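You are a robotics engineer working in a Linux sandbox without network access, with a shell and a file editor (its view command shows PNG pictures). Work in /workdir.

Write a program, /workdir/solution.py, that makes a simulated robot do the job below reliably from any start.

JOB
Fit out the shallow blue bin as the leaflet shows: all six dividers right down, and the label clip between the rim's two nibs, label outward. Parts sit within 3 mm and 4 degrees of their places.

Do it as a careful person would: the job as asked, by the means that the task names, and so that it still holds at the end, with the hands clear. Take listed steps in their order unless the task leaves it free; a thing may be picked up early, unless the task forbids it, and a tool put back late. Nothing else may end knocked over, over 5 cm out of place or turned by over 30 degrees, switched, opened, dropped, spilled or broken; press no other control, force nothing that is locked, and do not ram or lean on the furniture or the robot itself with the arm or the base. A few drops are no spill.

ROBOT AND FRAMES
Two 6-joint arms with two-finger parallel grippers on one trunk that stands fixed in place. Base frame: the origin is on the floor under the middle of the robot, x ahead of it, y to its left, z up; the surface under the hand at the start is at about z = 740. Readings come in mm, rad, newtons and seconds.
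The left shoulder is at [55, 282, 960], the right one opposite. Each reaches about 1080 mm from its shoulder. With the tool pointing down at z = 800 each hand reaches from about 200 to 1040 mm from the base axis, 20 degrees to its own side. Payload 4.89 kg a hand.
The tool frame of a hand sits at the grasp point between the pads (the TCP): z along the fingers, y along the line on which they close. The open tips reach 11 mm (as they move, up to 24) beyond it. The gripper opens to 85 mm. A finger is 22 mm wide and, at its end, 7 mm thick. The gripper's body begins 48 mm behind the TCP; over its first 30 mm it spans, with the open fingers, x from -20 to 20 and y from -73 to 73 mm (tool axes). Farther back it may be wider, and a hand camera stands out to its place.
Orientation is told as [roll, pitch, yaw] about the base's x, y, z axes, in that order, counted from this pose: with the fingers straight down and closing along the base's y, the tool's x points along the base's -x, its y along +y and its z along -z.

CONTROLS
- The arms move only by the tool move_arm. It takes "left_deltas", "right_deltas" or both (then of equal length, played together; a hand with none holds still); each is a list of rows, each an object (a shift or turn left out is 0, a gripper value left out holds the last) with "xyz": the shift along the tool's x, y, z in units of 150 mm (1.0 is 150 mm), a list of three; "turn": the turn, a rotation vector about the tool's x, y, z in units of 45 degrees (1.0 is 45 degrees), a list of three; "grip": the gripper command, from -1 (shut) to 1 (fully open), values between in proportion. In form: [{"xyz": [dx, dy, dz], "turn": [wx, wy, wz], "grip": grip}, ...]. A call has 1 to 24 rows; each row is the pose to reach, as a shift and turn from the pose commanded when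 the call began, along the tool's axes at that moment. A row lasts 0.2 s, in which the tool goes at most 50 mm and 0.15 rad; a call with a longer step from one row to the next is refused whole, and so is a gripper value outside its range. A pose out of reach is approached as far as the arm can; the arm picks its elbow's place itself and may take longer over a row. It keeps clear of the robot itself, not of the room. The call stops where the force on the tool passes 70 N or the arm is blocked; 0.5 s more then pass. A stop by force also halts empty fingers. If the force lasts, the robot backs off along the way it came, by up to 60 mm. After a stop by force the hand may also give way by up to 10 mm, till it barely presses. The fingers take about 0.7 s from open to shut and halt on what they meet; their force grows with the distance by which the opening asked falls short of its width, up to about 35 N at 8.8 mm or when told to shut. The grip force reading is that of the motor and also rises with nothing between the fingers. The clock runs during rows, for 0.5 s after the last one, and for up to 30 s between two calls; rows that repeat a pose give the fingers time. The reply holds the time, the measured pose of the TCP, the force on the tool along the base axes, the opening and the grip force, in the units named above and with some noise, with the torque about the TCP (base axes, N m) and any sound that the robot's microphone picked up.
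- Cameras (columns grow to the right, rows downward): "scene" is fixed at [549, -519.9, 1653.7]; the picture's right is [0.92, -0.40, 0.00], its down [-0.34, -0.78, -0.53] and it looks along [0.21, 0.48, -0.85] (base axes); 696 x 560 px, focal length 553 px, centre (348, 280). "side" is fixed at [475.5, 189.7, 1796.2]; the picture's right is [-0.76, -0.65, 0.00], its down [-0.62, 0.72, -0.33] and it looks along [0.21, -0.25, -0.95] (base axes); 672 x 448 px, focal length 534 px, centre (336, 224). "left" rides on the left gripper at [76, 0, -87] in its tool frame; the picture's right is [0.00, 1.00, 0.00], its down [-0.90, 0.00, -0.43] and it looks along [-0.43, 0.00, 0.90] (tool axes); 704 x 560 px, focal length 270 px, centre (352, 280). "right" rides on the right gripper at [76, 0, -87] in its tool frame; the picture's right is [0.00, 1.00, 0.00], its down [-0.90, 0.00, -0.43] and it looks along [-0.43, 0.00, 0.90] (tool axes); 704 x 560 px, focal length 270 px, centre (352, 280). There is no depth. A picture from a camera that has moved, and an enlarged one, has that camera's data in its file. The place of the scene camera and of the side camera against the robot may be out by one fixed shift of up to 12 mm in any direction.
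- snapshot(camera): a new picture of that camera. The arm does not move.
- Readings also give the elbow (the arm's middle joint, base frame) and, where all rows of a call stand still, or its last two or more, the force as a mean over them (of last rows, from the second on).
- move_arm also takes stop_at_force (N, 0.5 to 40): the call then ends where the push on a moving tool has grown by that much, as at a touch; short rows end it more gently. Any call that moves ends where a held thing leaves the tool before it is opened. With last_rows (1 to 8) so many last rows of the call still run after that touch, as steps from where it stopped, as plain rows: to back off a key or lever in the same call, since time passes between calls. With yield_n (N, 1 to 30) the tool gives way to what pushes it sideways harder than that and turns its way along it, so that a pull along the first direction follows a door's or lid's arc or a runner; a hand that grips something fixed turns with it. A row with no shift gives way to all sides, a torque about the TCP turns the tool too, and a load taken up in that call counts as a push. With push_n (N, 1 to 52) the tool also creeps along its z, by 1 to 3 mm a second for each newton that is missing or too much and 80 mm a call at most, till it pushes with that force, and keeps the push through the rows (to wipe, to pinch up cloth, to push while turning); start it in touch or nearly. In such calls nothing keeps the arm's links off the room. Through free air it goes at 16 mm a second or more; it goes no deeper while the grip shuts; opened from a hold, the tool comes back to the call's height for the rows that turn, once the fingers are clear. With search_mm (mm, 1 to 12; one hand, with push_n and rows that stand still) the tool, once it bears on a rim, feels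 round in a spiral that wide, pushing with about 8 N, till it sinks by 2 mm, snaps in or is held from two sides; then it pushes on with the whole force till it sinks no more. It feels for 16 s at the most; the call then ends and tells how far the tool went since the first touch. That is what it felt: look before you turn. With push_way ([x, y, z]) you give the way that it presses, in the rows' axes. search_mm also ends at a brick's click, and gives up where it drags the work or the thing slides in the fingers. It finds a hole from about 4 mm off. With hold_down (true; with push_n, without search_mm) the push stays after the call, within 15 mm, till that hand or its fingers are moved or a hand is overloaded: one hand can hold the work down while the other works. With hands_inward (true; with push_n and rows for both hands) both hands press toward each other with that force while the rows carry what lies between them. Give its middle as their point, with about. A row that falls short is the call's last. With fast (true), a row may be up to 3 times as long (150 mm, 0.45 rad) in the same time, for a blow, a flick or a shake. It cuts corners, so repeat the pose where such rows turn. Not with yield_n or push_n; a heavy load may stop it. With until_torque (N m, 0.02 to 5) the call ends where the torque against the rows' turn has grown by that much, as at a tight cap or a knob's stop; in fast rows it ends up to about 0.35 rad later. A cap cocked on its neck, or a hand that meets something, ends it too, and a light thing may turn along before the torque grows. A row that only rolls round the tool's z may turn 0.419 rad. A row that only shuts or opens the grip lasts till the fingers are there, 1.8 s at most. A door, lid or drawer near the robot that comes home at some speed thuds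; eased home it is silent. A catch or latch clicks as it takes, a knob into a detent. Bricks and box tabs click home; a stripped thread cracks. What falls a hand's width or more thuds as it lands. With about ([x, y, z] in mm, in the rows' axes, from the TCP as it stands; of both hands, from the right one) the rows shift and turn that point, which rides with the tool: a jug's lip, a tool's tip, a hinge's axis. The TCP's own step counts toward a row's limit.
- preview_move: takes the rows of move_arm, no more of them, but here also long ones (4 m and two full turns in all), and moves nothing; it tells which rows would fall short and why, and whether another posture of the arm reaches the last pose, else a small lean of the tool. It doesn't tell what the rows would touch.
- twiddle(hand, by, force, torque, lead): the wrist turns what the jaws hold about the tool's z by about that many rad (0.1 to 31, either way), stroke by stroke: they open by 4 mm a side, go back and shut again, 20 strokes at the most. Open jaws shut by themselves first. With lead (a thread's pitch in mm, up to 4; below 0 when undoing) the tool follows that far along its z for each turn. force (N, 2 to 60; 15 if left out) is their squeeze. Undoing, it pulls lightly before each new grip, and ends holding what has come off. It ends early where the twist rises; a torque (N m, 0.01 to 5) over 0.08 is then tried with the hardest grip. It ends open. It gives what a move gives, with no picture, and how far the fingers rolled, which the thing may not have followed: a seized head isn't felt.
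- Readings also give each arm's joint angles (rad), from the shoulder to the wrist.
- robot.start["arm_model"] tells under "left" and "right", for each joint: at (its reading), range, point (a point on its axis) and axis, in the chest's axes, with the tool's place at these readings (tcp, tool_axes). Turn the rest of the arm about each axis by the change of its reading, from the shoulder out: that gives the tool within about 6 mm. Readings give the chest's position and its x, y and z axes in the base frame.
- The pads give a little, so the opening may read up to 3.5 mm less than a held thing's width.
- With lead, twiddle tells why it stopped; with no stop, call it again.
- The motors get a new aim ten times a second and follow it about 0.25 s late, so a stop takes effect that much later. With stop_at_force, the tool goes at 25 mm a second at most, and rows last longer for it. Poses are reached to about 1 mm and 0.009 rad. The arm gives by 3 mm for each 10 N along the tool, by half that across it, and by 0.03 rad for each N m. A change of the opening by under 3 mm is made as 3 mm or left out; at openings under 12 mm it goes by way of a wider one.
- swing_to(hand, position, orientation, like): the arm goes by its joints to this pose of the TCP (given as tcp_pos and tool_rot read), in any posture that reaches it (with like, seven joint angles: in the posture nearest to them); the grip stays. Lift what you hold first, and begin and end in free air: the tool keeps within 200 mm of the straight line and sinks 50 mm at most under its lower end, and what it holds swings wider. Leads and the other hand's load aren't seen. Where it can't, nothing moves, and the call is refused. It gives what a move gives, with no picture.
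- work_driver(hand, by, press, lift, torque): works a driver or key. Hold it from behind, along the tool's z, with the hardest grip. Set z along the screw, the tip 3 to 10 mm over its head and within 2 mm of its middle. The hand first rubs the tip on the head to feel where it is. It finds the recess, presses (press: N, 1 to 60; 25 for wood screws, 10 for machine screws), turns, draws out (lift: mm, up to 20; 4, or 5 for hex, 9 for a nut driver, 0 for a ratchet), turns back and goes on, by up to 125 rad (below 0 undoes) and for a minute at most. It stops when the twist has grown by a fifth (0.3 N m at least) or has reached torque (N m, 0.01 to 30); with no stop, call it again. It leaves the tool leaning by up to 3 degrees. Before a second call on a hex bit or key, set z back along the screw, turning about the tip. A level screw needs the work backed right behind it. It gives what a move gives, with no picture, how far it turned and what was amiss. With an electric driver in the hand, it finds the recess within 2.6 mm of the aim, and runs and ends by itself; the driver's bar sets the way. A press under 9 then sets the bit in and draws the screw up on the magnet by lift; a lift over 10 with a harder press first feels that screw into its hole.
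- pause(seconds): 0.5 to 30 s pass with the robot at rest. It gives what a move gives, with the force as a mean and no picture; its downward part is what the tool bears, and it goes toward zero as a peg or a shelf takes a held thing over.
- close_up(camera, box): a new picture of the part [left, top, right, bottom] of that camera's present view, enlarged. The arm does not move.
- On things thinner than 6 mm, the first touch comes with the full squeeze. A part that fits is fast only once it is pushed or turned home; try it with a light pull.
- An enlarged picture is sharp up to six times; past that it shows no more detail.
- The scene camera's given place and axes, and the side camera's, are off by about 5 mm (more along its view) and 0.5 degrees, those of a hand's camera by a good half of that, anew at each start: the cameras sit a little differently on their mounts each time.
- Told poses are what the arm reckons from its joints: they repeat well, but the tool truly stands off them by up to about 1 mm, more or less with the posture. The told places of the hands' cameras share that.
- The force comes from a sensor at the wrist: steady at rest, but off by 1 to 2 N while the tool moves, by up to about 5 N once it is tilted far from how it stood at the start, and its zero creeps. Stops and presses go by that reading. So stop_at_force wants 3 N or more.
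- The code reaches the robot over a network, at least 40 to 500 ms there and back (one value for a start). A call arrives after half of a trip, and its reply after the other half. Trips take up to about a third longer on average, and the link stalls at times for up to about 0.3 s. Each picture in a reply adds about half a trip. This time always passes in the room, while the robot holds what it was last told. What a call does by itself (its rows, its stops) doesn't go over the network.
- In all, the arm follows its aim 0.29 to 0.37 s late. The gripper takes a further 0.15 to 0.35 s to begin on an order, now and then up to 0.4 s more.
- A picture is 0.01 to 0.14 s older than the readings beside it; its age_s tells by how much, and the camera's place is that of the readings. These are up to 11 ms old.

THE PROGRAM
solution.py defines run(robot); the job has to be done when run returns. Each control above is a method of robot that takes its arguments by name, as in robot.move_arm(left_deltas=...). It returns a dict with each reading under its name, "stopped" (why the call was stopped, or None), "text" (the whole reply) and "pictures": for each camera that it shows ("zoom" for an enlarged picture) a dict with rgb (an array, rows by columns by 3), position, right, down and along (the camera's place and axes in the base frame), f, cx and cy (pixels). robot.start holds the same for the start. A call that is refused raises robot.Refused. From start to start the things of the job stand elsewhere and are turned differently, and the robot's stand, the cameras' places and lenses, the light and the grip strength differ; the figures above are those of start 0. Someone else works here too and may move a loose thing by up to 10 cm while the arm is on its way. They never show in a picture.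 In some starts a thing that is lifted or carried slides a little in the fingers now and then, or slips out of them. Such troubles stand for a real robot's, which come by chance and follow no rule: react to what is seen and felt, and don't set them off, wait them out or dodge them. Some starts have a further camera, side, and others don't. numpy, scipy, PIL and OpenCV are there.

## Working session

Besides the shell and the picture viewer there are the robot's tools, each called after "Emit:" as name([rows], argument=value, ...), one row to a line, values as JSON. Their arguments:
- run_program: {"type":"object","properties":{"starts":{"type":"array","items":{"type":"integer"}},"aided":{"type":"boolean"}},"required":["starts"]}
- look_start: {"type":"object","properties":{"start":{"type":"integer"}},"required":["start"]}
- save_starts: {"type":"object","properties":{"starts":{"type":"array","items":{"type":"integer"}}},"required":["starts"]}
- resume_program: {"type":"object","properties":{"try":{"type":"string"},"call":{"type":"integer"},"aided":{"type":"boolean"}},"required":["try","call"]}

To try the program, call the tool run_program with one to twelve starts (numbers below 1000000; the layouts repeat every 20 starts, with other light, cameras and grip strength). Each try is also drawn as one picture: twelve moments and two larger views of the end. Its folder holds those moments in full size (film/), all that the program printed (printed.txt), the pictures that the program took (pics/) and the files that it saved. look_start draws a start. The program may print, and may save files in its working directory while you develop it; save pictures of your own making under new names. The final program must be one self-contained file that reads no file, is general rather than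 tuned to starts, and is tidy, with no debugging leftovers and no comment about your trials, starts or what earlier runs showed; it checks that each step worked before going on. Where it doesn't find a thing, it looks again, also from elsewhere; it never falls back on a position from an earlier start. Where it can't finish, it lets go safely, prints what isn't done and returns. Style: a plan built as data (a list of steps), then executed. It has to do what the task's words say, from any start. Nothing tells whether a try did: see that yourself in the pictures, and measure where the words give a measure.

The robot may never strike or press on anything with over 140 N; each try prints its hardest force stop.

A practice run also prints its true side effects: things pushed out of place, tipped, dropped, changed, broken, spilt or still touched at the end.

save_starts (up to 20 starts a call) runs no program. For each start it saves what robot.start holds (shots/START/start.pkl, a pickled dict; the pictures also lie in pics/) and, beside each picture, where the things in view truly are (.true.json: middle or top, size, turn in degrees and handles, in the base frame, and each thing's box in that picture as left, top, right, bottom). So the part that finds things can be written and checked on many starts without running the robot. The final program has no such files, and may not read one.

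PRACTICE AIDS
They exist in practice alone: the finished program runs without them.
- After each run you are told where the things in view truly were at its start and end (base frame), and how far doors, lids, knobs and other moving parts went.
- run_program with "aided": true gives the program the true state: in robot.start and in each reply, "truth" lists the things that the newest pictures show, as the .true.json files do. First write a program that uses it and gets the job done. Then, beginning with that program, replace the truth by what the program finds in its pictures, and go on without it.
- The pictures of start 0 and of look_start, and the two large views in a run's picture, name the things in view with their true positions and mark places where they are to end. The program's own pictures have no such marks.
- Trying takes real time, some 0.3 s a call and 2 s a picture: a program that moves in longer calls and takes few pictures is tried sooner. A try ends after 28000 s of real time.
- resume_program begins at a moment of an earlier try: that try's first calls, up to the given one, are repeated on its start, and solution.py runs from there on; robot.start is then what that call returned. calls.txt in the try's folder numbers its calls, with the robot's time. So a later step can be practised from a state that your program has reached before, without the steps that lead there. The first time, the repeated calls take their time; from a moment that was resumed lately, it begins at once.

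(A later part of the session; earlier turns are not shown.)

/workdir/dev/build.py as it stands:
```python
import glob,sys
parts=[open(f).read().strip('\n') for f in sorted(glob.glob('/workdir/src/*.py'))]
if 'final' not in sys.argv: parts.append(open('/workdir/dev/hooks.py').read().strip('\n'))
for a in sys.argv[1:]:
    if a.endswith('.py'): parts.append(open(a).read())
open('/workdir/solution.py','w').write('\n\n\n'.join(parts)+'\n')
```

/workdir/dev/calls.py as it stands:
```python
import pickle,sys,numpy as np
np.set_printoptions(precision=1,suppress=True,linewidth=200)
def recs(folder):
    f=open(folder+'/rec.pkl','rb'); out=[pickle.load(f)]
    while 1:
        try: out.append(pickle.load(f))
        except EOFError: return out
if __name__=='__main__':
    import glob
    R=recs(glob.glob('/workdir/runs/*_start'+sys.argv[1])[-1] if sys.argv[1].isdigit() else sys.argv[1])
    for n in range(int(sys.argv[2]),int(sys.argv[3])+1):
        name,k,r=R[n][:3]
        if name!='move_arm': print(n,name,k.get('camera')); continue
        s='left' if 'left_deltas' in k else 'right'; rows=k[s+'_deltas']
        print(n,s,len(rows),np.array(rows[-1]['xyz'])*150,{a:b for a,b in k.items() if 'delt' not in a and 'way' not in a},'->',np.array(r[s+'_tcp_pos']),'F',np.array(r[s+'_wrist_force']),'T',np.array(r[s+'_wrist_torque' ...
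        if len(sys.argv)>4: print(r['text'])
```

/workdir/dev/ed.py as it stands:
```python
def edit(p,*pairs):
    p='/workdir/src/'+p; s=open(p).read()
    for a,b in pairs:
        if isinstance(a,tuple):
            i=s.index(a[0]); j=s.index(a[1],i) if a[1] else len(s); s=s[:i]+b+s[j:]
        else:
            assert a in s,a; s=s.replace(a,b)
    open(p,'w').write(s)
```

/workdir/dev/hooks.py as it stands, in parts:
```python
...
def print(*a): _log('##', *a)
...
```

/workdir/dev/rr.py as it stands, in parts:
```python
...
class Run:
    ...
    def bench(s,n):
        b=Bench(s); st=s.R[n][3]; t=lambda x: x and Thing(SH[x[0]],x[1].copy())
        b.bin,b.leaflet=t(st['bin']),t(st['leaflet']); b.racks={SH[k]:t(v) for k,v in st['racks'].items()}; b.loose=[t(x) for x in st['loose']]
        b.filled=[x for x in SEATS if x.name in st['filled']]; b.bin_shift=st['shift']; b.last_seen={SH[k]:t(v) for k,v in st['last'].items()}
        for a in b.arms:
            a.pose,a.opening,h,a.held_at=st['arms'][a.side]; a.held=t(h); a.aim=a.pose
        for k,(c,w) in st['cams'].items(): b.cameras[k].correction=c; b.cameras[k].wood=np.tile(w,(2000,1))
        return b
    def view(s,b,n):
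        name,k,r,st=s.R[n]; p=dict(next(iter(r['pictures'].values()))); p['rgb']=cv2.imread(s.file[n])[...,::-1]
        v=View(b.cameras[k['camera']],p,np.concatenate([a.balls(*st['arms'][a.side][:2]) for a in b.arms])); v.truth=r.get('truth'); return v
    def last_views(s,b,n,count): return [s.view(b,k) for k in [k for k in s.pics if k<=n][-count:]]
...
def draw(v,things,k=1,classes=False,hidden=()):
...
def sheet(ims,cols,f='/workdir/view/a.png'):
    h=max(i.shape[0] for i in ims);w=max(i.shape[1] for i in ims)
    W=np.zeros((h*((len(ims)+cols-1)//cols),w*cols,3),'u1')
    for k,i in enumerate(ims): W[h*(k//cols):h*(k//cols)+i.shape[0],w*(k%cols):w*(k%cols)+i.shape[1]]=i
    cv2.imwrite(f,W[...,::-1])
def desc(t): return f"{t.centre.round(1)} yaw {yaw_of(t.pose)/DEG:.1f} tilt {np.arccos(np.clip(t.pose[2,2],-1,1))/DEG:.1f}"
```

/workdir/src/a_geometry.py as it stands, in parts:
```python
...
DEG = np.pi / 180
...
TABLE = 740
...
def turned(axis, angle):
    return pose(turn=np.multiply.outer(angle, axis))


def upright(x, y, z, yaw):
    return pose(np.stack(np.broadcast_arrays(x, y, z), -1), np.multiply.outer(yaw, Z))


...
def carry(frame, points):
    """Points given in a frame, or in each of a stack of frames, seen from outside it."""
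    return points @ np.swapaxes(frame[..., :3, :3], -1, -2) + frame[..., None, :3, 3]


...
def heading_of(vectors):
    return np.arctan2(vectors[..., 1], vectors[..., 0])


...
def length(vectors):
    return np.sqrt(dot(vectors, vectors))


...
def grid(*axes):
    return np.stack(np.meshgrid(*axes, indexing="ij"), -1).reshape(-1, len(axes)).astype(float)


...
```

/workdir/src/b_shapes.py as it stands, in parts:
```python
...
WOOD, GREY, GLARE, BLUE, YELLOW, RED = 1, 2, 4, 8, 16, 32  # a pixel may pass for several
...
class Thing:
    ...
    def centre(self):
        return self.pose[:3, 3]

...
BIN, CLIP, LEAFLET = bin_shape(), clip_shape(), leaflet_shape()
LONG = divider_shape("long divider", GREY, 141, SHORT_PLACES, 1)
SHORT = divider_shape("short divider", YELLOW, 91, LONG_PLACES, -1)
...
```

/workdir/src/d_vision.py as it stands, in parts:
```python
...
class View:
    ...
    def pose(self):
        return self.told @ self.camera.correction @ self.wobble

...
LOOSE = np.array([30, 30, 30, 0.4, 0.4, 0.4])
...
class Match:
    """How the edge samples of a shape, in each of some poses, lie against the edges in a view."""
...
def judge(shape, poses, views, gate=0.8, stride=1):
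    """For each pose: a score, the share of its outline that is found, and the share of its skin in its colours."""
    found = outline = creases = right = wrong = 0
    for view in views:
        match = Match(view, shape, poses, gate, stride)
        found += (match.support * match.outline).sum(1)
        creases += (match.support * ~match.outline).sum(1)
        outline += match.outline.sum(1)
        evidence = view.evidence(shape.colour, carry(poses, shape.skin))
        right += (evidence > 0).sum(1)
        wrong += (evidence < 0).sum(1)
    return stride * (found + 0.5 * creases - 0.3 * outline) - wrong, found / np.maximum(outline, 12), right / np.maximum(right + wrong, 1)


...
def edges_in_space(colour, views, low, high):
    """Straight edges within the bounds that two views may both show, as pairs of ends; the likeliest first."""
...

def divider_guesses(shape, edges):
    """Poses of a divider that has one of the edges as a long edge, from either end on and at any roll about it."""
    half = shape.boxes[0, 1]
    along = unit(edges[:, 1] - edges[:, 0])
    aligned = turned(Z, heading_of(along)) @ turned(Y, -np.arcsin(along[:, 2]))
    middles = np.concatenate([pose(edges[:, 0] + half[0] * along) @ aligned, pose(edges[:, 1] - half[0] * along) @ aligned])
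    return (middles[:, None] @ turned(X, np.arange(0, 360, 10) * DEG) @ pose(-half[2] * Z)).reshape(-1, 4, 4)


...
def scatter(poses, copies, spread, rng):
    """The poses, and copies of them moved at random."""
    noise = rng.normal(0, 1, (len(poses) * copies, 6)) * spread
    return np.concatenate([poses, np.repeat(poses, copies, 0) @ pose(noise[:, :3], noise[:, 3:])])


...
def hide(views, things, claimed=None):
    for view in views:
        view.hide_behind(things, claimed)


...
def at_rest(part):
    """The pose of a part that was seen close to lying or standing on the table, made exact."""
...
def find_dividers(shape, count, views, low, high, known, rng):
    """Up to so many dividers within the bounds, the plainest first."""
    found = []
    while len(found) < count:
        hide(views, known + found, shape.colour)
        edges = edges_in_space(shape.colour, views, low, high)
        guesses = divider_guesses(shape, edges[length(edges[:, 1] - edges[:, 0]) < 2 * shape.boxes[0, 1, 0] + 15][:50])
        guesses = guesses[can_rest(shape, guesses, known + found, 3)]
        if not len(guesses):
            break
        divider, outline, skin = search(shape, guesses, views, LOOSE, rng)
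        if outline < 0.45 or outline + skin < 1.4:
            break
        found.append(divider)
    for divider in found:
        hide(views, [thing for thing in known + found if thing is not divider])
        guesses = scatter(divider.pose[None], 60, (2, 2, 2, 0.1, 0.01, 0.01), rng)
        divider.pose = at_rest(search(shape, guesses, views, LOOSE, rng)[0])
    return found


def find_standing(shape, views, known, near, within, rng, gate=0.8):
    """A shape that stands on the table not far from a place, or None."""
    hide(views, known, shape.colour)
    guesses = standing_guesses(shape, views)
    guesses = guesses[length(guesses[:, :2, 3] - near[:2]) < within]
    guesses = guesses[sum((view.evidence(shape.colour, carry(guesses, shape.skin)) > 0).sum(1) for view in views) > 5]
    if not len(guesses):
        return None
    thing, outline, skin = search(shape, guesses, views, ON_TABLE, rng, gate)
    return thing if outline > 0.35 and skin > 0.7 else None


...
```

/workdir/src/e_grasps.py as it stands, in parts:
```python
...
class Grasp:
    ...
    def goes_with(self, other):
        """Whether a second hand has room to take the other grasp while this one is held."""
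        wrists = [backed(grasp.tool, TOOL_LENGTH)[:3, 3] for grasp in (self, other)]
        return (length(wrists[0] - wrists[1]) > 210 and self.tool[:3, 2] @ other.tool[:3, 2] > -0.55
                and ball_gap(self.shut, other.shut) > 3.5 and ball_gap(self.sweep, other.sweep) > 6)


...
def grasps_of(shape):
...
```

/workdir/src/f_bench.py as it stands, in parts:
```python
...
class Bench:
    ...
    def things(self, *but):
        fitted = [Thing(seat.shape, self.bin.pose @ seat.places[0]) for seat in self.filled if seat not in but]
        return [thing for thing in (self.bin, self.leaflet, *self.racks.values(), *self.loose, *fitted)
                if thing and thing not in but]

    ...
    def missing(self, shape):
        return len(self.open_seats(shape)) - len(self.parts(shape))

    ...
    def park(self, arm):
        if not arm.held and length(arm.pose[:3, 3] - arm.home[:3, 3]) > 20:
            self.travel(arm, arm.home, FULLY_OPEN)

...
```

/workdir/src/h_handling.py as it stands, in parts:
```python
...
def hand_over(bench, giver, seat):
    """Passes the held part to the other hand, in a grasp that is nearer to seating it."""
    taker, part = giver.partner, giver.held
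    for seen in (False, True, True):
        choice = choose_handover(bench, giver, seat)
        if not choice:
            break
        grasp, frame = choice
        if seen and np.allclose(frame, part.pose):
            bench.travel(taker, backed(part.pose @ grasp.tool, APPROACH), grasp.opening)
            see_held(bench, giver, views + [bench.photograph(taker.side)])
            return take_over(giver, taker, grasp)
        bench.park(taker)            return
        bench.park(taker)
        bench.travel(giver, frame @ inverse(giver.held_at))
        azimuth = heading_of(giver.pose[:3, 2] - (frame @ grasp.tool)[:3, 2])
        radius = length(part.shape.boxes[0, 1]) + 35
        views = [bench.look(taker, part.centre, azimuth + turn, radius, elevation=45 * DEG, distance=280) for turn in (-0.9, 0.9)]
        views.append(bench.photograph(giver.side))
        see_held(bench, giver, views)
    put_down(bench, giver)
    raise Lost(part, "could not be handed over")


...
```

```bash
cd /workdir && cat > dev/e1.py <<'E'
from ed import edit
edit('h_handling.py',('''        bench.park(taker)            return
''',''))
edit('d_vision.py',
 ('''def divider_guesses(shape, edges):''','''def over_table(edges, views):
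    """For each edge, whether the table's wood shows on both sides of it, as far as the table is in sight there."""
    frames = upright(*edges.mean(1)[:, :2].T, TABLE, heading_of(edges[:, 1] - edges[:, 0]))
    beside = carry(frames[:, None] @ turned(Z, (0, np.pi)), grid(np.linspace(-120, 120, 6), (45, 70, 95), [0]))
    evidence = np.concatenate([view.evidence(WOOD, beside) for view in views], -1)
    return ((evidence < 0).sum(-1) < 10 + 6 * (evidence > 0).sum(-1)).all(1)


def divider_guesses(shape, edges):'''),
 ('''        guesses = divider_guesses(shape, edges[length(edges[:, 1] - edges[:, 0]) < 2 * shape.boxes[0, 1, 0] + 15][:50])
''','''        possible = over_table(edges, views) & (length(edges[:, 1] - edges[:, 0]) < 2 * shape.boxes[0, 1, 0] + 15)
        guesses = divider_guesses(shape, edges[possible][:50])
'''))
E
cd dev && python e1.py && cat > v2.py <<'E'
"""replay every find_dividers of some runs with the present source"""
from rr import *
import re
scores=[]
_s=search
def search(*a,**k):
    r=_s(*a,**k); scores.append(f"{r[1]:.2f}/{r[2]:.2f}"); return r
import rr; rr.search=search
for name in sys.argv[1:]:
    r=Run(name); done=set()
    for l in open(r.folder+'/log.txt'):
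        m=re.match(r'\s*(\d+)\s+find_dividers -> \((long|\))',l)
        if not m: continue
        n=int(m[1])
        if n in done: continue
        done.add(n); first=n<20
        b=r.bench(n+1 if first else n); vs=r.last_views(b,n,6 if first else 3)
        for views in ([vs[:3],vs[3:]] if first else [vs]):
            b.loose=[p for p in b.loose if p.shape is not LONG]; scores.clear()
            f=find_dividers(LONG,b.missing(LONG),views,b.bin.centre-(500,700,4),b.bin.centre+(400,700,120),b.things(),b.rng)
            print(name,n,' | '.join(f"{p.centre.round().astype(int)} t{np.arccos(np.clip(p.pose[2,2],-1,1))/DEG:.0f}" for p in f),*scores,flush=True)
E
(python v2.py 51 52 53 54 55 56 > /tmp/o1 2>&1 & python v2.py 57 58 59 62 65 > /tmp/o2 2>&1; wait); cat /tmp/o1 /tmp/o2
```

```text
51 18 [809 393 775] t1 | [828 -93 858] t59 0.77/1.00 0.56/0.90 0.76/1.00 0.70/0.90
51 18 [809 392 775] t0 0.79/1.00 0.45/0.65 0.79/1.00
51 31 [810 393 775] t0 0.77/1.00 0.39/0.83 0.77/1.00
51 82  0.82/0.00
51 95 [902 255 792] t171 0.50/1.00 0.49/1.00
51 101  0.52/0.00
51 108 [823 -75 812] t32 0.70/1.00 0.54/1.00
51 114 [796 483 770] t0 0.79/1.00 0.78/1.00
51 127 [797 483 770] t0 0.81/1.00 0.82/1.00
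51 140 [798 484 770] t0 0.85/1.00 0.84/1.00
51 154 [795 395 763] t89 0.84/1.00 0.84/1.00
52 18 [840 295 770] t0 0.69/1.00 0.45/0.00 0.71/0.98
52 18 [858 397 775] t1 | [839 293 770] t0 0.71/1.00 0.74/1.00 0.71/1.00 0.74/1.00
52 31 [840 295 770] t0 | [859 399 774] t0 0.78/0.98 0.68/1.00 0.78/0.98 0.68/1.00
53 18 [813 213 770] t0 | [923 325 771] t4 0.75/1.00 0.84/1.00 0.75/1.00 0.83/1.00
53 18 [812 214 770] t0 | [923 328 770] t0 0.82/1.00 0.72/1.00 0.82/1.00 0.71/1.00
53 31 [814 212 770] t0 | [925 326 770] t0 0.74/1.00 0.68/0.97 0.74/1.00 0.68/0.97
54 18 [748 170 770] t0 0.82/1.00 0.39/1.00 0.82/1.00
54 18 [767 250 771] t1 | [748 170 770] t0 0.69/1.00 0.80/1.00 0.69/1.00 0.83/1.00
54 32 [748 170 770] t0 | [766 248 774] t0 0.80/1.00 0.76/1.00 0.80/1.00 0.76/1.00
55 18  0.25/1.00
55 18 [662 393 770] t0 | [633 357 770] t0 0.57/1.00 0.92/1.00 0.80/1.00 0.90/1.00
55 31 [661 392 776] t0 | [632 356 770] t0 0.76/1.00 0.71/1.00 0.77/1.00 0.72/1.00
56 18 [879 329 770] t0 0.71/0.95 0.55/0.00 0.70/0.95
56 18 [879 328 770] t0 | [758 484 770] t3 0.81/1.00 0.82/1.00 0.80/1.00 0.82/1.00
56 30 [879 329 770] t0 | [759 485 770] t0 0.74/0.97 0.82/0.98 0.74/0.97 0.81/0.98
57 18 [811 240 776] t0 | [729  58 773] t5 0.75/1.00 0.46/1.00 0.74/1.00 0.48/1.00
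57 18 [813 243 774] t0 | [813 300 770] t0 0.70/1.00 0.79/1.00 0.77/1.00 0.78/1.00
57 31 [811 242 775] t0 | [811 297 776] t0 0.80/1.00 0.74/1.00 0.80/1.00 0.73/1.00
58 18  0.51/0.00
58 18 [675 146 770] t0 | [711 196 770] t0 0.84/0.98 0.69/1.00 0.85/0.98 0.69/1.00
58 31 [675 146 770] t0 | [711 195 770] t0 0.87/1.00 0.73/1.00 0.87/1.00 0.72/1.00
59 18 [660 341 770] t4 0.81/1.00 0.57/0.71 0.81/1.00
59 18 [660 342 774] t0 | [699 437 770] t0 0.78/1.00 0.79/1.00 0.79/1.00 0.80/1.00
59 31 [698 434 770] t0 | [660 341 775] t0 0.78/1.00 0.75/1.00 0.78/1.00 0.75/1.00
62 17 [836 254 766] t35 0.68/1.00 0.71/0.00 0.68/1.00
62 17 [808 381 770] t0 | [837 254 766] t36 0.82/1.00 0.69/1.00 0.82/1.00 0.70/1.00
62 30 [836 254 766] t35 | [807 381 770] t0 0.76/1.00 0.73/1.00 0.75/1.00 0.73/1.00
65 18 [810 241 775] t0 0.72/1.00 0.41/1.00 0.72/1.00
65 18 [810 241 774] t0 | [803 333 770] t3 0.80/1.00 0.89/1.00 0.81/1.00 0.87/1.00
65 31 [802 333 770] t0 | [809 241 775] t0 0.80/1.00 0.75/1.00 0.80/1.00 0.74/1.00
```

```bash
cd /workdir/dev && cat > v3.py <<'E'
from rr import *
ims=[]
for name,n,half in ((51,18,0),(51,95,None),(51,108,None),(57,18,0)):
    r=Run(name); first=half is not None
    b=r.bench(n+1 if first else n); views=r.last_views(b,n,6 if first else 3)[:3]
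    b.loose=[p for p in b.loose if p.shape is not LONG]
    f=find_dividers(LONG,b.missing(LONG),views,b.bin.centre-(500,700,4),b.bin.centre+(400,700,120),b.things(),b.rng)
    print([desc(p) for p in f])
    ims+=[draw(v,f,0.62,hidden=b.things()) for v in views]
sheet(ims,3)
E
python v3.py
```

```text
['[809.3 393.1 774.9] yaw -180.0 tilt 0.6', '[828.3 -93.1 858.1] yaw -32.9 tilt 59.2']
['[902.2 255.3 791.9] yaw 121.9 tilt 170.6']
['[822.6 -74.9 811.7] yaw 22.3 tilt 32.3']
['[811.2 240.4 776.2] yaw -0.1 tilt 0.4', '[728.8  57.7 772.8] yaw 79.9 tilt 4.6']
```

View /workdir/view/a.png

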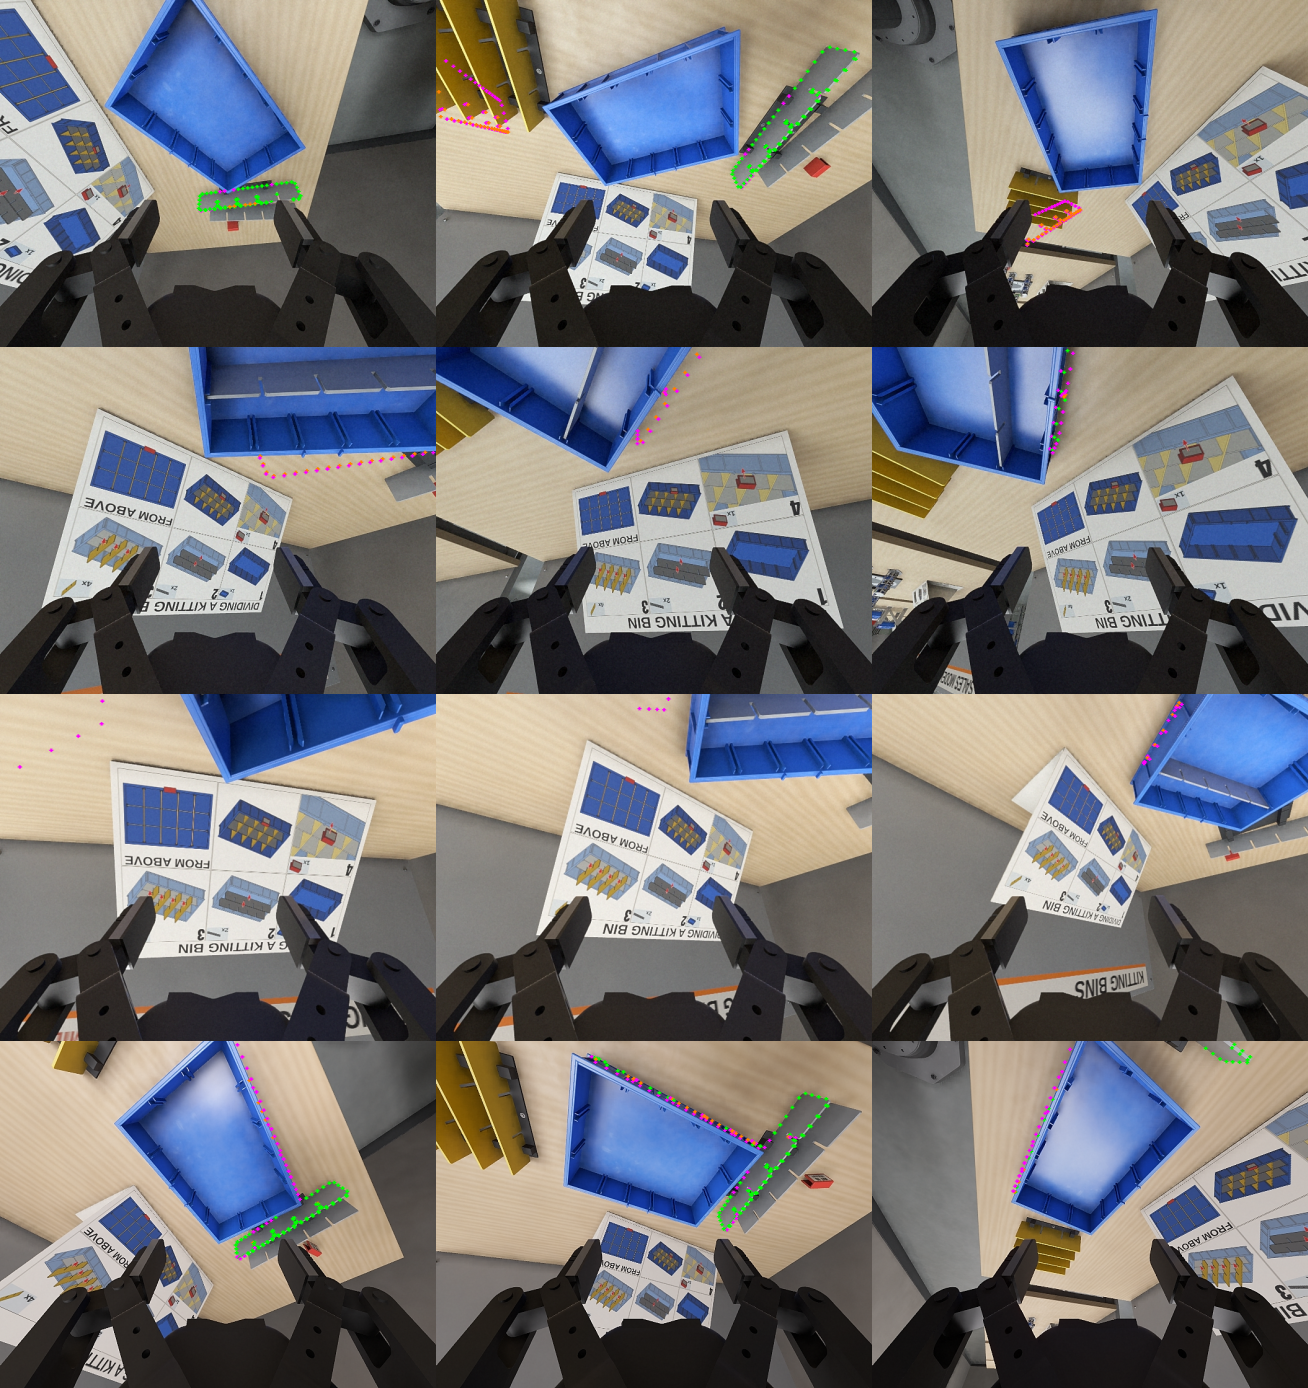

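```bash
cd /workdir && cat > dev/e1.py <<'E'
from ed import edit
edit('d_vision.py',
 ('''    found = outline = creases = right = wrong = 0
    for view in views:''','''    skin = carry(poses, shape.skin)
    found = outline = creases = right = 0
    wrong = 10 * (skin[..., 2] < TABLE - 3).sum(1)
    for view in views:'''),
 ('''        evidence = view.evidence(shape.colour, carry(poses, shape.skin))
''','''        evidence = view.evidence(shape.colour, skin)
'''),
 (('''    for divider in found:
        hide(views, [thing''','''def find_standing'''),'''    for divider in list(found):
        hide(views, [thing for thing in known + found if thing is not divider])
        seen, outline, _ = search(shape, scatter(divider.pose[None], 60, (2, 2, 2, 0.1, 0.01, 0.01), rng), views, LOOSE, rng)
        divider.pose = at_rest(seen)
        if outline < 0.52:
            found.remove(divider)
    return found


'''))
E
cd dev && python e1.py && cat > v2.py <<'E'
"""replay every find_dividers of some runs with the present source"""
from rr import *
import re
scores=[]
_s=search
def search(*a,**k):
    r=_s(*a,**k); scores.append(f"{r[1]*100:.0f}/{r[2]*100:.0f}"); return r
import rr; rr.search=search
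for name in sys.argv[1:]:
    r=Run(name); done=set(); shape=LONG
    for l in open(r.folder+'/log.txt'):
        if 'find_parts (' in l: shape=LONG if 'long' in l else SHORT
        m=re.match(r'\s*(\d+)\s+find_dividers',l)
        if not m: continue
        n=int(m[1])
        if n in done or n<20: continue
        done.add(n)
        b=r.bench(n); views=r.last_views(b,n,3)
        b.loose=[p for p in b.loose if p.shape is not shape]; scores.clear()
        f=find_dividers(shape,b.missing(shape),views,b.bin.centre-(500,700,4),b.bin.centre+(400,700,120),b.things(),b.rng)
        print(name,n,shape.name[0],'|'.join(f"{' '.join(map(str,p.centre.round().astype(int)))} t{np.arccos(np.clip(p.pose[2,2],-1,1))/DEG:.0f}" for p in f),*scores,flush=True)
E
(python v2.py 51 52 53 54 55 56 > /tmp/o1 2>&1 & python v2.py 57 58 59 62 65 49 > /tmp/o2 2>&1; wait); cat /tmp/o1 /tmp/o2
```

```text
51 24 l  0/0
51 31 l 810 393 775 t0 77/100 39/83 77/100
51 82 l  82/0
51 95 l  33/0
51 101 l  0/0
51 108 l 824 -79 810 t32 49/100 53/86
51 114 l 796 483 770 t0 79/100 78/100
51 127 l 797 483 770 t0 81/100 82/100
51 140 l 798 484 770 t0 85/100 84/100
51 154 l 795 395 763 t89 84/100 84/100
51 262 s 827 -36 769 t18|810 -224 770 t3 81/96 84/100 80/96 84/100
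52 24 l 784 183 825 t170 60/100 0/0 55/86
52 31 l 840 295 770 t0|859 399 774 t0 78/98 68/100 78/98 68/100
53 25 l  0/0
53 31 l 814 212 770 t0|925 326 770 t0 74/100 68/97 74/100 68/97
54 25 l  50/82
54 32 l 748 170 770 t0|766 248 774 t0 80/100 76/100 80/100 76/100
55 25 l  48/60
55 31 l 661 392 776 t0|632 356 770 t0 76/100 71/100 77/100 72/100
56 24 l  47/0
56 30 l 879 329 770 t0|759 485 770 t0 74/97 82/98 74/97 81/98
57 25 l  38/97
57 31 l 811 242 775 t0|811 297 776 t0 80/100 74/100 80/100 73/100
58 25 l 629 -56 773 t168 67/90 13/0 63/88
58 31 l 675 146 770 t0|711 195 770 t0 87/100 73/100 87/100 72/100
58 128 s 719 -247 758 t58|710 -374 775 t0|710 -426 770 t3 91/100 77/100 92/100 91/100 78/100 94/100
58 161 s 710 -424 775 t1|720 -247 757 t58 65/100 79/100 64/100 79/100
58 174 s 710 -424 775 t0|720 -247 757 t59 73/100 80/100 74/100 79/100
59 25 l  48/100 0/67 48/100
59 31 l 698 434 770 t0|660 341 775 t0 78/100 75/100 78/100 75/100
62 24 l  0/0
62 30 l 836 254 766 t35|807 381 770 t0 76/100 73/100 75/100 73/100
65 25 l  7/79
65 31 l 802 333 770 t0|809 241 775 t0 80/100 75/100 80/100 74/100
Traceback (most recent call last):
  File "/workdir/dev/v2.py", line 10, in <module>
    r=Run(name); done=set(); shape=LONG
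  File "/workdir/dev/rr.py", line 14, in __init__
    s.R=[r for r in recs(s.folder) if not(isinstance(r,tuple) and isinstance(r[2],str))]; s.start=s.R[0]
                    ~~~~^^^^^^^^^^
  File "/workdir/dev/calls.py", line 4, in recs
    f=open(folder+'/rec.pkl','rb'); out=[pickle.load(f)]
FileNotFoundError: [Errno 2] No such file or directory: '/workdir/runs/011_start49/rec.pkl'
```

```bash
cd /workdir/dev && cat > v3.py <<'E'
from rr import *
import rr
rr.at_rest=lambda p:p.pose
ims=[]
for name,n in ((51,108),(52,24),(58,25),(51,31)):
    r=Run(name)
    b=r.bench(n); views=r.last_views(b,n,3)
    b.loose=[p for p in b.loose if p.shape is not LONG]
    f=find_dividers(LONG,b.missing(LONG),views,b.bin.centre-(500,700,4),b.bin.centre+(400,700,120),b.things(),b.rng)
    hide(views,b.things())
    print([(desc(p),[(int(m.outline.sum()),int((m.support*m.outline).sum())) for m in (Match(v,LONG,p.pose[None],0.8) for v in views)]) for p in f])
    ims+=[draw(v,f,0.62,hidden=b.things()) for v in views]
hide(views,b.things()+f,GREY)
e=edges_in_space(GREY,views,b.bin.centre-(500,700,4),b.bin.centre+(400,700,120))
print(np.c_[e.reshape(-1,6),over_table(e,views)].round().astype(int)[:20])
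sheet(ims[:9],3)
E
python v3.py
```

```text
[('[823.6 -78.8 804.5] yaw 23.0 tilt 31.6', [(4, 0), (4, 0), (17, 13)])]
[('[783.6 183.1 825.4] yaw -95.5 tilt 169.9', [(0, 0), (16, 9), (3, 0)])]
[('[628.9 -55.5 767.1] yaw -91.4 tilt 167.6', [(2, 0), (32, 26), (8, 0)])]
[('[809.5 392.7 775. ] yaw 0.1 tilt 0.2', [(64, 55), (40, 33), (64, 40)])]
[[ 690  232  798  863  339  798    1]
 [ 672  393  798  950  394  798    1]
 [ 886  374  743  734  374  743    1]
 [ 723  398  850  947  395  815    1]
 [ 734  374  743  886  375  742    1]
 [ 911  372  853  781  370  858    1]
 [ 702  396  829  946  396  824    1]
 [ 852  328  805  695  231  806    1]
 [ 752  374  742  886  375  742    1]
 [ 671  394  801  949  394  800    1]
 [ 788  387  838  890  387  836    1]
 [ 783  384  821  934  385  821    1]
 [ 902  469  740  761  464  748    1]
 [ 842  -35  811 1010   68  810    1]
 [ 856  460  755  709  420  826    1]
 [ 729  389  859  875  387  837    1]
 [ 868  400  795  868  439  794    1]
 [ 840  -46  799 1016   64  800    1]
 [ 844  -34  811 1010   69  811    1]
 [ 685  219  813  801   29  812    1]]
```

```bash
cd /workdir && cat > dev/e1.py <<'E'
from ed import edit
edit('d_vision.py',
 ('''        if outline < 0.45 or outline + skin < 1.4:
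''','''        witnesses = sum(judge(shape, divider.pose[None], [view])[1][0] > 0.35 for view in views)
        if outline < 0.45 or outline + skin < 1.4 or witnesses < 2:
'''),
 (('''    for divider in list(found):
        hide(views, [thing''','''def find_standing'''),'''    for divider in found:
        hide(views, [thing for thing in known + found if thing is not divider])
        guesses = scatter(divider.pose[None], 60, (2, 2, 2, 0.1, 0.01, 0.01), rng)
        divider.pose = at_rest(search(shape, guesses, views, LOOSE, rng)[0])
    return found


'''))
E
cd dev && python e1.py && python v2.py 51 52 58 | cut -c1-100 && cat > v4.py <<'E'
from rr import *
from collections import Counter
for shape in (CLIP,SHORT,LONG):
    G=grasps_of(shape); top=[g for g in G if g.from_top and g.cost<1.6 and abs(g.tool[0,3])<75]
    side=[g for g in G if not g.from_top]
    if shape is not CLIP: side=side[::37]
    c=Counter()
    for g in side:
        key=(int(np.argmax(abs(g.tool[:3,1]))),tuple(np.round(g.tool[:3,2]/1.0).astype(int)))
        n=sum(g.goes_with(t) for t in top[::3]); c[key+('all',)]+=1; c[key+('ok',)]+=n>0
    print(shape.name,len(G),len(top),{k[:2]:(c[k[:2]+('ok',)],c[k]) for k in c if k[2]=='all'})
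E
python v4.py | sed 's/np.int64//g'
```

```text
51 24 l  0/0
51 31 l 810 393 775 t0 77/100 39/83 77/100
51 82 l  82/0
51 95 l  33/0
51 101 l  0/0
51 108 l  49/100
51 114 l 796 483 770 t0 79/100 78/100
51 127 l 797 483 770 t0 81/100 82/100
51 140 l 798 484 770 t0 85/100 84/100
51 154 l 795 395 763 t89 84/100 84/100
51 262 s 827 -36 769 t18|810 -224 770 t3 81/96 84/100 80/96 84/100
52 24 l  60/100
52 31 l 840 295 770 t0|859 399 774 t0 78/98 68/100 78/98 68/100
58 25 l  67/90
58 31 l 675 146 770 t0|711 195 770 t0 87/100 73/100 87/100 72/100
58 128 s 719 -247 758 t58|710 -374 775 t0|710 -426 770 t3 91/100 77/100 92/100 91/100 78/100 94/100
58 161 s 710 -424 775 t1|720 -247 757 t58 65/100 79/100 64/100 79/100
58 174 s 710 -424 775 t0|720 -247 757 t59 73/100 80/100 74/100 79/100
label clip 1512 388 {(1, ((0), (0), (1))): ((30), 180), (1, ((-1), (0), (1))): ((40), 108), (1, ((1), (0), (1))): ((42), 108), (1, ((-1), (0), (0))): ((62), 72), (1, ((1), (0), (0))): ((62), 72), (0, ((0), (-1), (0))): ((57), 72), (0, ((0), (1), (0))): ((57), 72), (0, ((0), (0), (-1))): ((0), 72), (0, ((0), (0), (1))): ((48), 72), (2, ((-1), (0), (0))): ((72), 72), (2, ((1), (0), (0))): ((72), 72), (2, ((0), (-1), (0))): ((32), 72), (2, ((0), (1), (0))): ((32), 72)}
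short divider 2868 508 {(1, ((0), (0), (1))): ((4), 10), (1, ((-1), (0), (1))): ((4), 4), (1, ((1), (0), (1))): ((2), 2), (1, ((1), (0), (0))): ((1), 1), (2, ((0), (-1), (0))): ((23), 23), (2, ((0), (1), (0))): ((23), 23)}
long divider 4980 516 {(1, ((0), (0), (1))): ((6), 15), (1, ((-1), (0), (1))): ((6), 6), (1, ((1), (0), (1))): ((6), 6), (1, ((-1), (0), (0))): ((1), 1), (2, ((0), (-1), (0))): ((41), 41), (2, ((0), (1), (0))): ((40), 40)}
```

```bash
cd /workdir && python dev/build.py && du -sh runs && df -h /workdir | tail -1
```

```text
2.2G	runs
/dev/vda        252G  3.9G   78G   5% /
```

Emit:
run_program(starts=[100,101,102,103,104,105,106,107,108,109,110,111])

```text
start 100: the program ran to its end; ended at 409 s after 220 calls; force stops 0; side effects: none; picture: runs/013_start100/film.png
truly, at the start (base frame, mm): shallow kitting bin middle [764.0, 69.0, 778.0], turned 167.0 degrees; long divider middle [742.0, 244.0, 770.0], turned -2.0 degrees; long divider middle [760.0, 292.0, 774.0], turned 0.0 degrees; short divider middle [760.0, -175.0, 774.0], turned 0.0 degrees; short divider middle [760.0, -225.0, 774.0], turned 0.0 degrees; short divider middle [760.0, -275.0, 774.0], turned 0.0 degrees; short divider middle [760.0, -325.0, 774.0], turned 0.0 degrees; label clip middle [681.0, 415.0, 756.0], turned 86.0 degrees
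truly, at the end (base frame, mm): shallow kitting bin middle [764.0, 70.0, 778.0], turned 167.0 degrees; long divider middle [772.0, 100.0, 774.0], turned -13.0 degrees; long divider middle [757.0, 40.0, 774.0], turned -13.0 degrees; short divider middle [847.0, 51.0, 774.0], turned 76.0 degrees; short divider middle [792.0, 64.0, 774.0], turned 77.0 degrees; short divider middle [737.0, 77.0, 774.0], turned 77.0 degrees; short divider middle [682.0, 89.0, 774.0], turned 77.0 degrees; label clip middle [787.0, 163.0, 799.0], turned 167.0 degrees

start 101: the program ran to its end; ended at 496 s after 194 calls; force stops 0; side effects: grid short3 on the floor; picture: runs/013_start101/film.png
truly, at the start (base frame, mm): shallow kitting bin middle [855.0, 113.0, 778.0], turned 25.0 degrees; long divider middle [888.0, 426.0, 770.0], turned -6.0 degrees; long divider middle [860.0, 342.0, 774.0], turned 0.0 degrees; short divider middle [860.0, -125.0, 774.0], turned 0.0 degrees; short divider middle [860.0, -175.0, 774.0], turned 0.0 degrees; short divider middle [860.0, -225.0, 774.0], turned 0.0 degrees; short divider middle [860.0, -275.0, 774.0], turned 0.0 degrees; label clip middle [697.0, 409.0, 756.0], turned 158.0 degrees
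truly, at the end (base frame, mm): shallow kitting bin middle [842.0, 99.0, 778.0], turned -22.0 degrees; long divider middle [854.0, 127.0, 774.0], turned -22.0 degrees; long divider middle [830.0, 70.0, 774.0], turned -22.0 degrees; short divider middle [763.0, 131.0, 774.0], turned 68.0 degrees; short divider middle [815.0, 109.0, 774.0], turned 68.0 degrees; short divider middle [868.0, 88.0, 774.0], turned 68.0 degrees; short divider middle [232.0, -158.0, 30.0], turned 24.0 degrees; label clip middle [697.0, 409.0, 756.0], turned 158.0 degrees

start 102: the program ran to its end; ended at 519 s after 262 calls; force stops 0; side effects: none; picture: runs/013_start102/film.png
truly, at the start (base frame, mm): shallow kitting bin middle [880.0, 67.0, 778.0], turned -45.0 degrees; long divider middle [808.0, 382.0, 770.0], turned 14.0 degrees; long divider middle [837.0, 255.0, 765.0], turned 0.0 degrees; short divider middle [860.0, -175.0, 774.0], turned 0.0 degrees; short divider middle [860.0, -225.0, 774.0], turned 0.0 degrees; short divider middle [860.0, -275.0, 774.0], turned 0.0 degrees; short divider middle [860.0, -325.0, 774.0], turned 0.0 degrees; label clip middle [791.0, 471.0, 756.0], turned 43.0 degrees
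truly, at the end (base frame, mm): shallow kitting bin middle [880.0, 66.0, 778.0], turned -45.0 degrees; long divider middle [859.0, 44.0, 774.0], turned -45.0 degrees; long divider middle [902.0, 88.0, 774.0], turned -45.0 degrees; short divider middle [819.0, 125.0, 774.0], turned 46.0 degrees; short divider middle [860.0, 85.0, 774.0], turned 45.0 degrees; short divider middle [901.0, 46.0, 774.0], turned -135.0 degrees; short divider middle [941.0, 6.0, 774.0], turned -135.0 degrees; label clip middle [812.0, -3.0, 799.0], turned -45.0 degrees

start 103: the program ran to its end; ended at 405 s after 196 calls; force stops 0; side effects: grid short3 is still touched; picture: runs/013_start103/film.png
truly, at the start (base frame, mm): shallow kitting bin middle [834.0, 37.0, 778.0], turned -2.0 degrees; long divider middle [810.0, 298.0, 774.0], turned 0.0 degrees; long divider middle [799.0, 179.0, 770.0], turned -1.0 degrees; short divider middle [810.0, -225.0, 774.0], turned 0.0 degrees; short divider middle [810.0, -275.0, 774.0], turned 0.0 degrees; short divider middle [810.0, -325.0, 774.0], turned 0.0 degrees; short divider middle [810.0, -375.0, 774.0], turned 0.0 degrees; label clip middle [825.0, 385.0, 756.0], turned 151.0 degrees
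truly, at the end (base frame, mm): shallow kitting bin middle [836.0, 39.0, 778.0], turned -25.0 degrees; long divider middle [822.0, 11.0, 774.0], turned -25.0 degrees; long divider middle [849.0, 67.0, 774.0], turned -25.0 degrees; short divider middle [758.0, 75.0, 774.0], turned 65.0 degrees; short divider middle [810.0, 51.0, 774.0], turned 65.0 degrees; short divider middle [861.0, 27.0, 774.0], turned -115.0 degrees; short divider middle [756.0, -320.0, 908.0], turned -45.0 degrees; label clip middle [825.0, 385.0, 756.0], turned 151.0 degrees

start 104: the program ran to its end; ended at 448 s after 234 calls; force stops 0; side effects: none; picture: runs/013_start104/film.png
truly, at the start (base frame, mm): shallow kitting bin middle [908.0, 114.0, 778.0], turned -179.0 degrees; long divider middle [830.0, 429.0, 770.0], turned 10.0 degrees; long divider middle [882.0, 285.0, 770.0], turned 9.0 degrees; short divider middle [860.0, -125.0, 774.0], turned 0.0 degrees; short divider middle [860.0, -175.0, 774.0], turned 0.0 degrees; short divider middle [860.0, -225.0, 774.0], turned 0.0 degrees; short divider middle [860.0, -275.0, 774.0], turned 0.0 degrees; label clip middle [740.0, 607.0, 756.0], turned -77.0 degrees
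truly, at the end (base frame, mm): shallow kitting bin middle [909.0, 112.0, 778.0], turned 180.0 degrees; long divider middle [910.0, 81.0, 774.0], turned 0.0 degrees; long divider middle [910.0, 143.0, 774.0], turned 0.0 degrees; short divider middle [995.0, 111.0, 774.0], turned 90.0 degrees; short divider middle [938.0, 111.0, 774.0], turned 90.0 degrees; short divider middle [881.0, 111.0, 774.0], turned 90.0 degrees; short divider middle [825.0, 112.0, 774.0], turned 90.0 degrees; label clip middle [911.0, 208.0, 799.0], turned 180.0 degrees

start 105: the program ran to its end; ended at 389 s after 203 calls; force stops 0; side effects: none; picture: runs/013_start105/film.png
truly, at the start (base frame, mm): shallow kitting bin middle [750.0, 25.0, 778.0], turned -81.0 degrees; long divider middle [803.0, 333.0, 770.0], turned 3.0 degrees; long divider middle [810.0, 242.0, 774.0], turned 0.0 degrees; short divider middle [810.0, -225.0, 774.0], turned 0.0 degrees; short divider middle [810.0, -275.0, 774.0], turned 0.0 degrees; short divider middle [810.0, -325.0, 774.0], turned 0.0 degrees; short divider middle [810.0, -375.0, 774.0], turned 0.0 degrees; label clip middle [779.0, 424.0, 756.0], turned -5.0 degrees
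truly, at the end (base frame, mm): shallow kitting bin middle [750.0, 25.0, 778.0], turned -81.0 degrees; long divider middle [781.0, 30.0, 774.0], turned -81.0 degrees; long divider middle [720.0, 20.0, 774.0], turned -81.0 degrees; short divider middle [738.0, 110.0, 774.0], turned 9.0 degrees; short divider middle [746.0, 53.0, 774.0], turned 9.0 degrees; short divider middle [755.0, -3.0, 774.0], turned 9.0 degrees; short divider middle [763.0, -60.0, 774.0], turned 9.0 degrees; label clip middle [655.0, 10.0, 799.0], turned -81.0 degrees

start 106: the program ran to its end; ended at 348 s after 157 calls; force stops 1, the hardest at 70 N; side effects: none; picture: runs/013_start106/film.png
truly, at the start (base frame, mm): shallow kitting bin middle [873.0, 84.0, 778.0], turned -143.0 degrees; long divider middle [860.0, 398.0, 774.0], turned 0.0 degrees; long divider middle [928.0, 286.0, 741.0], turned 18.0 degrees; short divider middle [860.0, -125.0, 774.0], turned 0.0 degrees; short divider middle [860.0, -175.0, 774.0], turned 0.0 degrees; short divider middle [860.0, -225.0, 774.0], turned 0.0 degrees; short divider middle [860.0, -275.0, 774.0], turned 0.0 degrees; label clip middle [827.0, 485.0, 756.0], turned -81.0 degrees
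truly, at the end (base frame, mm): shallow kitting bin middle [876.0, 77.0, 778.0], turned -145.0 degrees; long divider middle [858.0, 103.0, 774.0], turned 35.0 degrees; long divider middle [933.0, 278.0, 741.0], turned 20.0 degrees; short divider middle [860.0, -125.0, 774.0], turned 0.0 degrees; short divider middle [860.0, -175.0, 774.0], turned 0.0 degrees; short divider middle [860.0, -225.0, 774.0], turned 0.0 degrees; short divider middle [860.0, -275.0, 774.0], turned 0.0 degrees; label clip middle [827.0, 485.0, 756.0], turned -81.0 degrees

start 107: the program ran to its end; ended at 395 s after 200 calls; force stops 0; side effects: none; picture: runs/013_start107/film.png
truly, at the start (base frame, mm): shallow kitting bin middle [702.0, 75.0, 778.0], turned 12.0 degrees; long divider middle [788.0, 378.0, 770.0], turned -5.0 degrees; long divider middle [742.0, 234.0, 770.0], turned 2.0 degrees; short divider middle [710.0, -175.0, 774.0], turned 0.0 degrees; short divider middle [710.0, -225.0, 774.0], turned 0.0 degrees; short divider middle [710.0, -275.0, 774.0], turned 0.0 degrees; short divider middle [710.0, -325.0, 774.0], turned 0.0 degrees; label clip middle [598.0, 463.0, 756.0], turned -21.0 degrees
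truly, at the end (base frame, mm): shallow kitting bin middle [703.0, 74.0, 778.0], turned 12.0 degrees; long divider middle [697.0, 104.0, 774.0], turned 12.0 degrees; long divider middle [709.0, 43.0, 774.0], turned 12.0 degrees; short divider middle [620.0, 57.0, 774.0], turned -78.0 degrees; short divider middle [676.0, 68.0, 774.0], turned -78.0 degrees; short divider middle [731.0, 80.0, 774.0], turned -78.0 degrees; short divider middle [787.0, 91.0, 774.0], turned -78.0 degrees; label clip middle [722.0, -20.0, 799.0], turned 11.0 degrees

start 108: the program ran to its end; ended at 387 s after 211 calls; force stops 0; side effects: none; picture: runs/013_start108/film.png
truly, at the start (base frame, mm): shallow kitting bin middle [642.0, -40.0, 778.0], turned -27.0 degrees; long divider middle [674.0, 270.0, 770.0], turned 0.0 degrees; long divider middle [739.0, 170.0, 770.0], turned 10.0 degrees; short divider middle [660.0, -275.0, 774.0], turned 0.0 degrees; short divider middle [660.0, -325.0, 774.0], turned 0.0 degrees; short divider middle [660.0, -375.0, 774.0], turned 0.0 degrees; short divider middle [660.0, -425.0, 774.0], turned 0.0 degrees; label clip middle [525.0, 181.0, 756.0], turned -18.0 degrees
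truly, at the end (base frame, mm): shallow kitting bin middle [644.0, -41.0, 778.0], turned -27.0 degrees; long divider middle [630.0, -69.0, 774.0], turned -27.0 degrees; long divider middle [658.0, -14.0, 774.0], turned -27.0 degrees; short divider middle [568.0, -2.0, 774.0], turned 63.0 degrees; short divider middle [619.0, -28.0, 774.0], turned 63.0 degrees; short divider middle [669.0, -54.0, 774.0], turned 63.0 degrees; short divider middle [720.0, -80.0, 774.0], turned 63.0 degrees; label clip middle [600.0, -127.0, 799.0], turned -27.0 degrees

start 109: the program ran to its end; ended at 468 s after 210 calls; force stops 0; side effects: none; picture: runs/013_start109/film.png
truly, at the start (base frame, mm): shallow kitting bin middle [708.0, 66.0, 778.0], turned -18.0 degrees; long divider middle [710.0, 348.0, 774.0], turned 0.0 degrees; long divider middle [712.0, 246.0, 770.0], turned 1.0 degrees; short divider middle [710.0, -175.0, 774.0], turned 0.0 degrees; short divider middle [710.0, -225.0, 774.0], turned 0.0 degrees; short divider middle [710.0, -275.0, 774.0], turned 0.0 degrees; short divider middle [710.0, -325.0, 774.0], turned 0.0 degrees; label clip middle [551.0, 296.0, 756.0], turned 99.0 degrees
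truly, at the end (base frame, mm): shallow kitting bin middle [708.0, 66.0, 778.0], turned -18.0 degrees; long divider middle [717.0, 95.0, 774.0], turned -18.0 degrees; long divider middle [699.0, 36.0, 774.0], turned -18.0 degrees; short divider middle [627.0, 91.0, 774.0], turned 72.0 degrees; short divider middle [681.0, 74.0, 774.0], turned 72.0 degrees; short divider middle [735.0, 57.0, 774.0], turned 72.0 degrees; short divider middle [789.0, 40.0, 774.0], turned 72.0 degrees; label clip middle [678.0, -26.0, 799.0], turned -17.0 degrees

start 110: the program ran to its end; ended at 588 s after 265 calls; force stops 0; side effects: none; picture: runs/013_start110/film.png
truly, at the start (base frame, mm): shallow kitting bin middle [808.0, 21.0, 778.0], turned 115.0 degrees; long divider middle [760.0, 298.0, 774.0], turned 0.0 degrees; long divider middle [773.0, 219.0, 770.0], turned 0.0 degrees; short divider middle [760.0, -225.0, 774.0], turned 0.0 degrees; short divider middle [760.0, -275.0, 774.0], turned 0.0 degrees; short divider middle [760.0, -325.0, 774.0], turned 0.0 degrees; short divider middle [760.0, -375.0, 774.0], turned 0.0 degrees; label clip middle [732.0, 364.0, 756.0], turned -145.0 degrees
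truly, at the end (base frame, mm): shallow kitting bin middle [808.0, 21.0, 778.0], turned 115.0 degrees; long divider middle [837.0, 35.0, 774.0], turned -65.0 degrees; long divider middle [781.0, 8.0, 774.0], turned -65.0 degrees; short divider middle [845.0, -56.0, 774.0], turned 26.0 degrees; short divider middle [821.0, -5.0, 774.0], turned 25.0 degrees; short divider middle [765.0, -179.0, 752.0], turned 0.0 degrees; short divider middle [796.0, 47.0, 774.0], turned 26.0 degrees; label clip middle [732.0, 364.0, 756.0], turned -145.0 degrees

start 111: the program ran to its end; ended at 453 s after 208 calls; force stops 0; side effects: none; picture: runs/013_start111/film.png
truly, at the start (base frame, mm): shallow kitting bin middle [847.0, 144.0, 778.0], turned 121.0 degrees; long divider middle [796.0, 482.0, 770.0], turned -9.0 degrees; long divider middle [810.0, 392.0, 774.0], turned 0.0 degrees; short divider middle [810.0, -75.0, 774.0], turned 0.0 degrees; short divider middle [810.0, -125.0, 774.0], turned 0.0 degrees; short divider middle [810.0, -175.0, 774.0], turned 0.0 degrees; short divider middle [810.0, -225.0, 774.0], turned 0.0 degrees; label clip middle [877.0, 581.0, 756.0], turned -180.0 degrees
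truly, at the end (base frame, mm): shallow kitting bin middle [847.0, 144.0, 778.0], turned 121.0 degrees; long divider middle [821.0, 128.0, 774.0], turned -59.0 degrees; long divider middle [874.0, 160.0, 774.0], turned -59.0 degrees; short divider middle [891.0, 71.0, 774.0], turned 31.0 degrees; short divider middle [862.0, 120.0, 774.0], turned 31.0 degrees; short divider middle [833.0, 169.0, 774.0], turned 31.0 degrees; short divider middle [803.0, 217.0, 774.0], turned 31.0 degrees; label clip middle [930.0, 194.0, 799.0], turned 121.0 degrees
```

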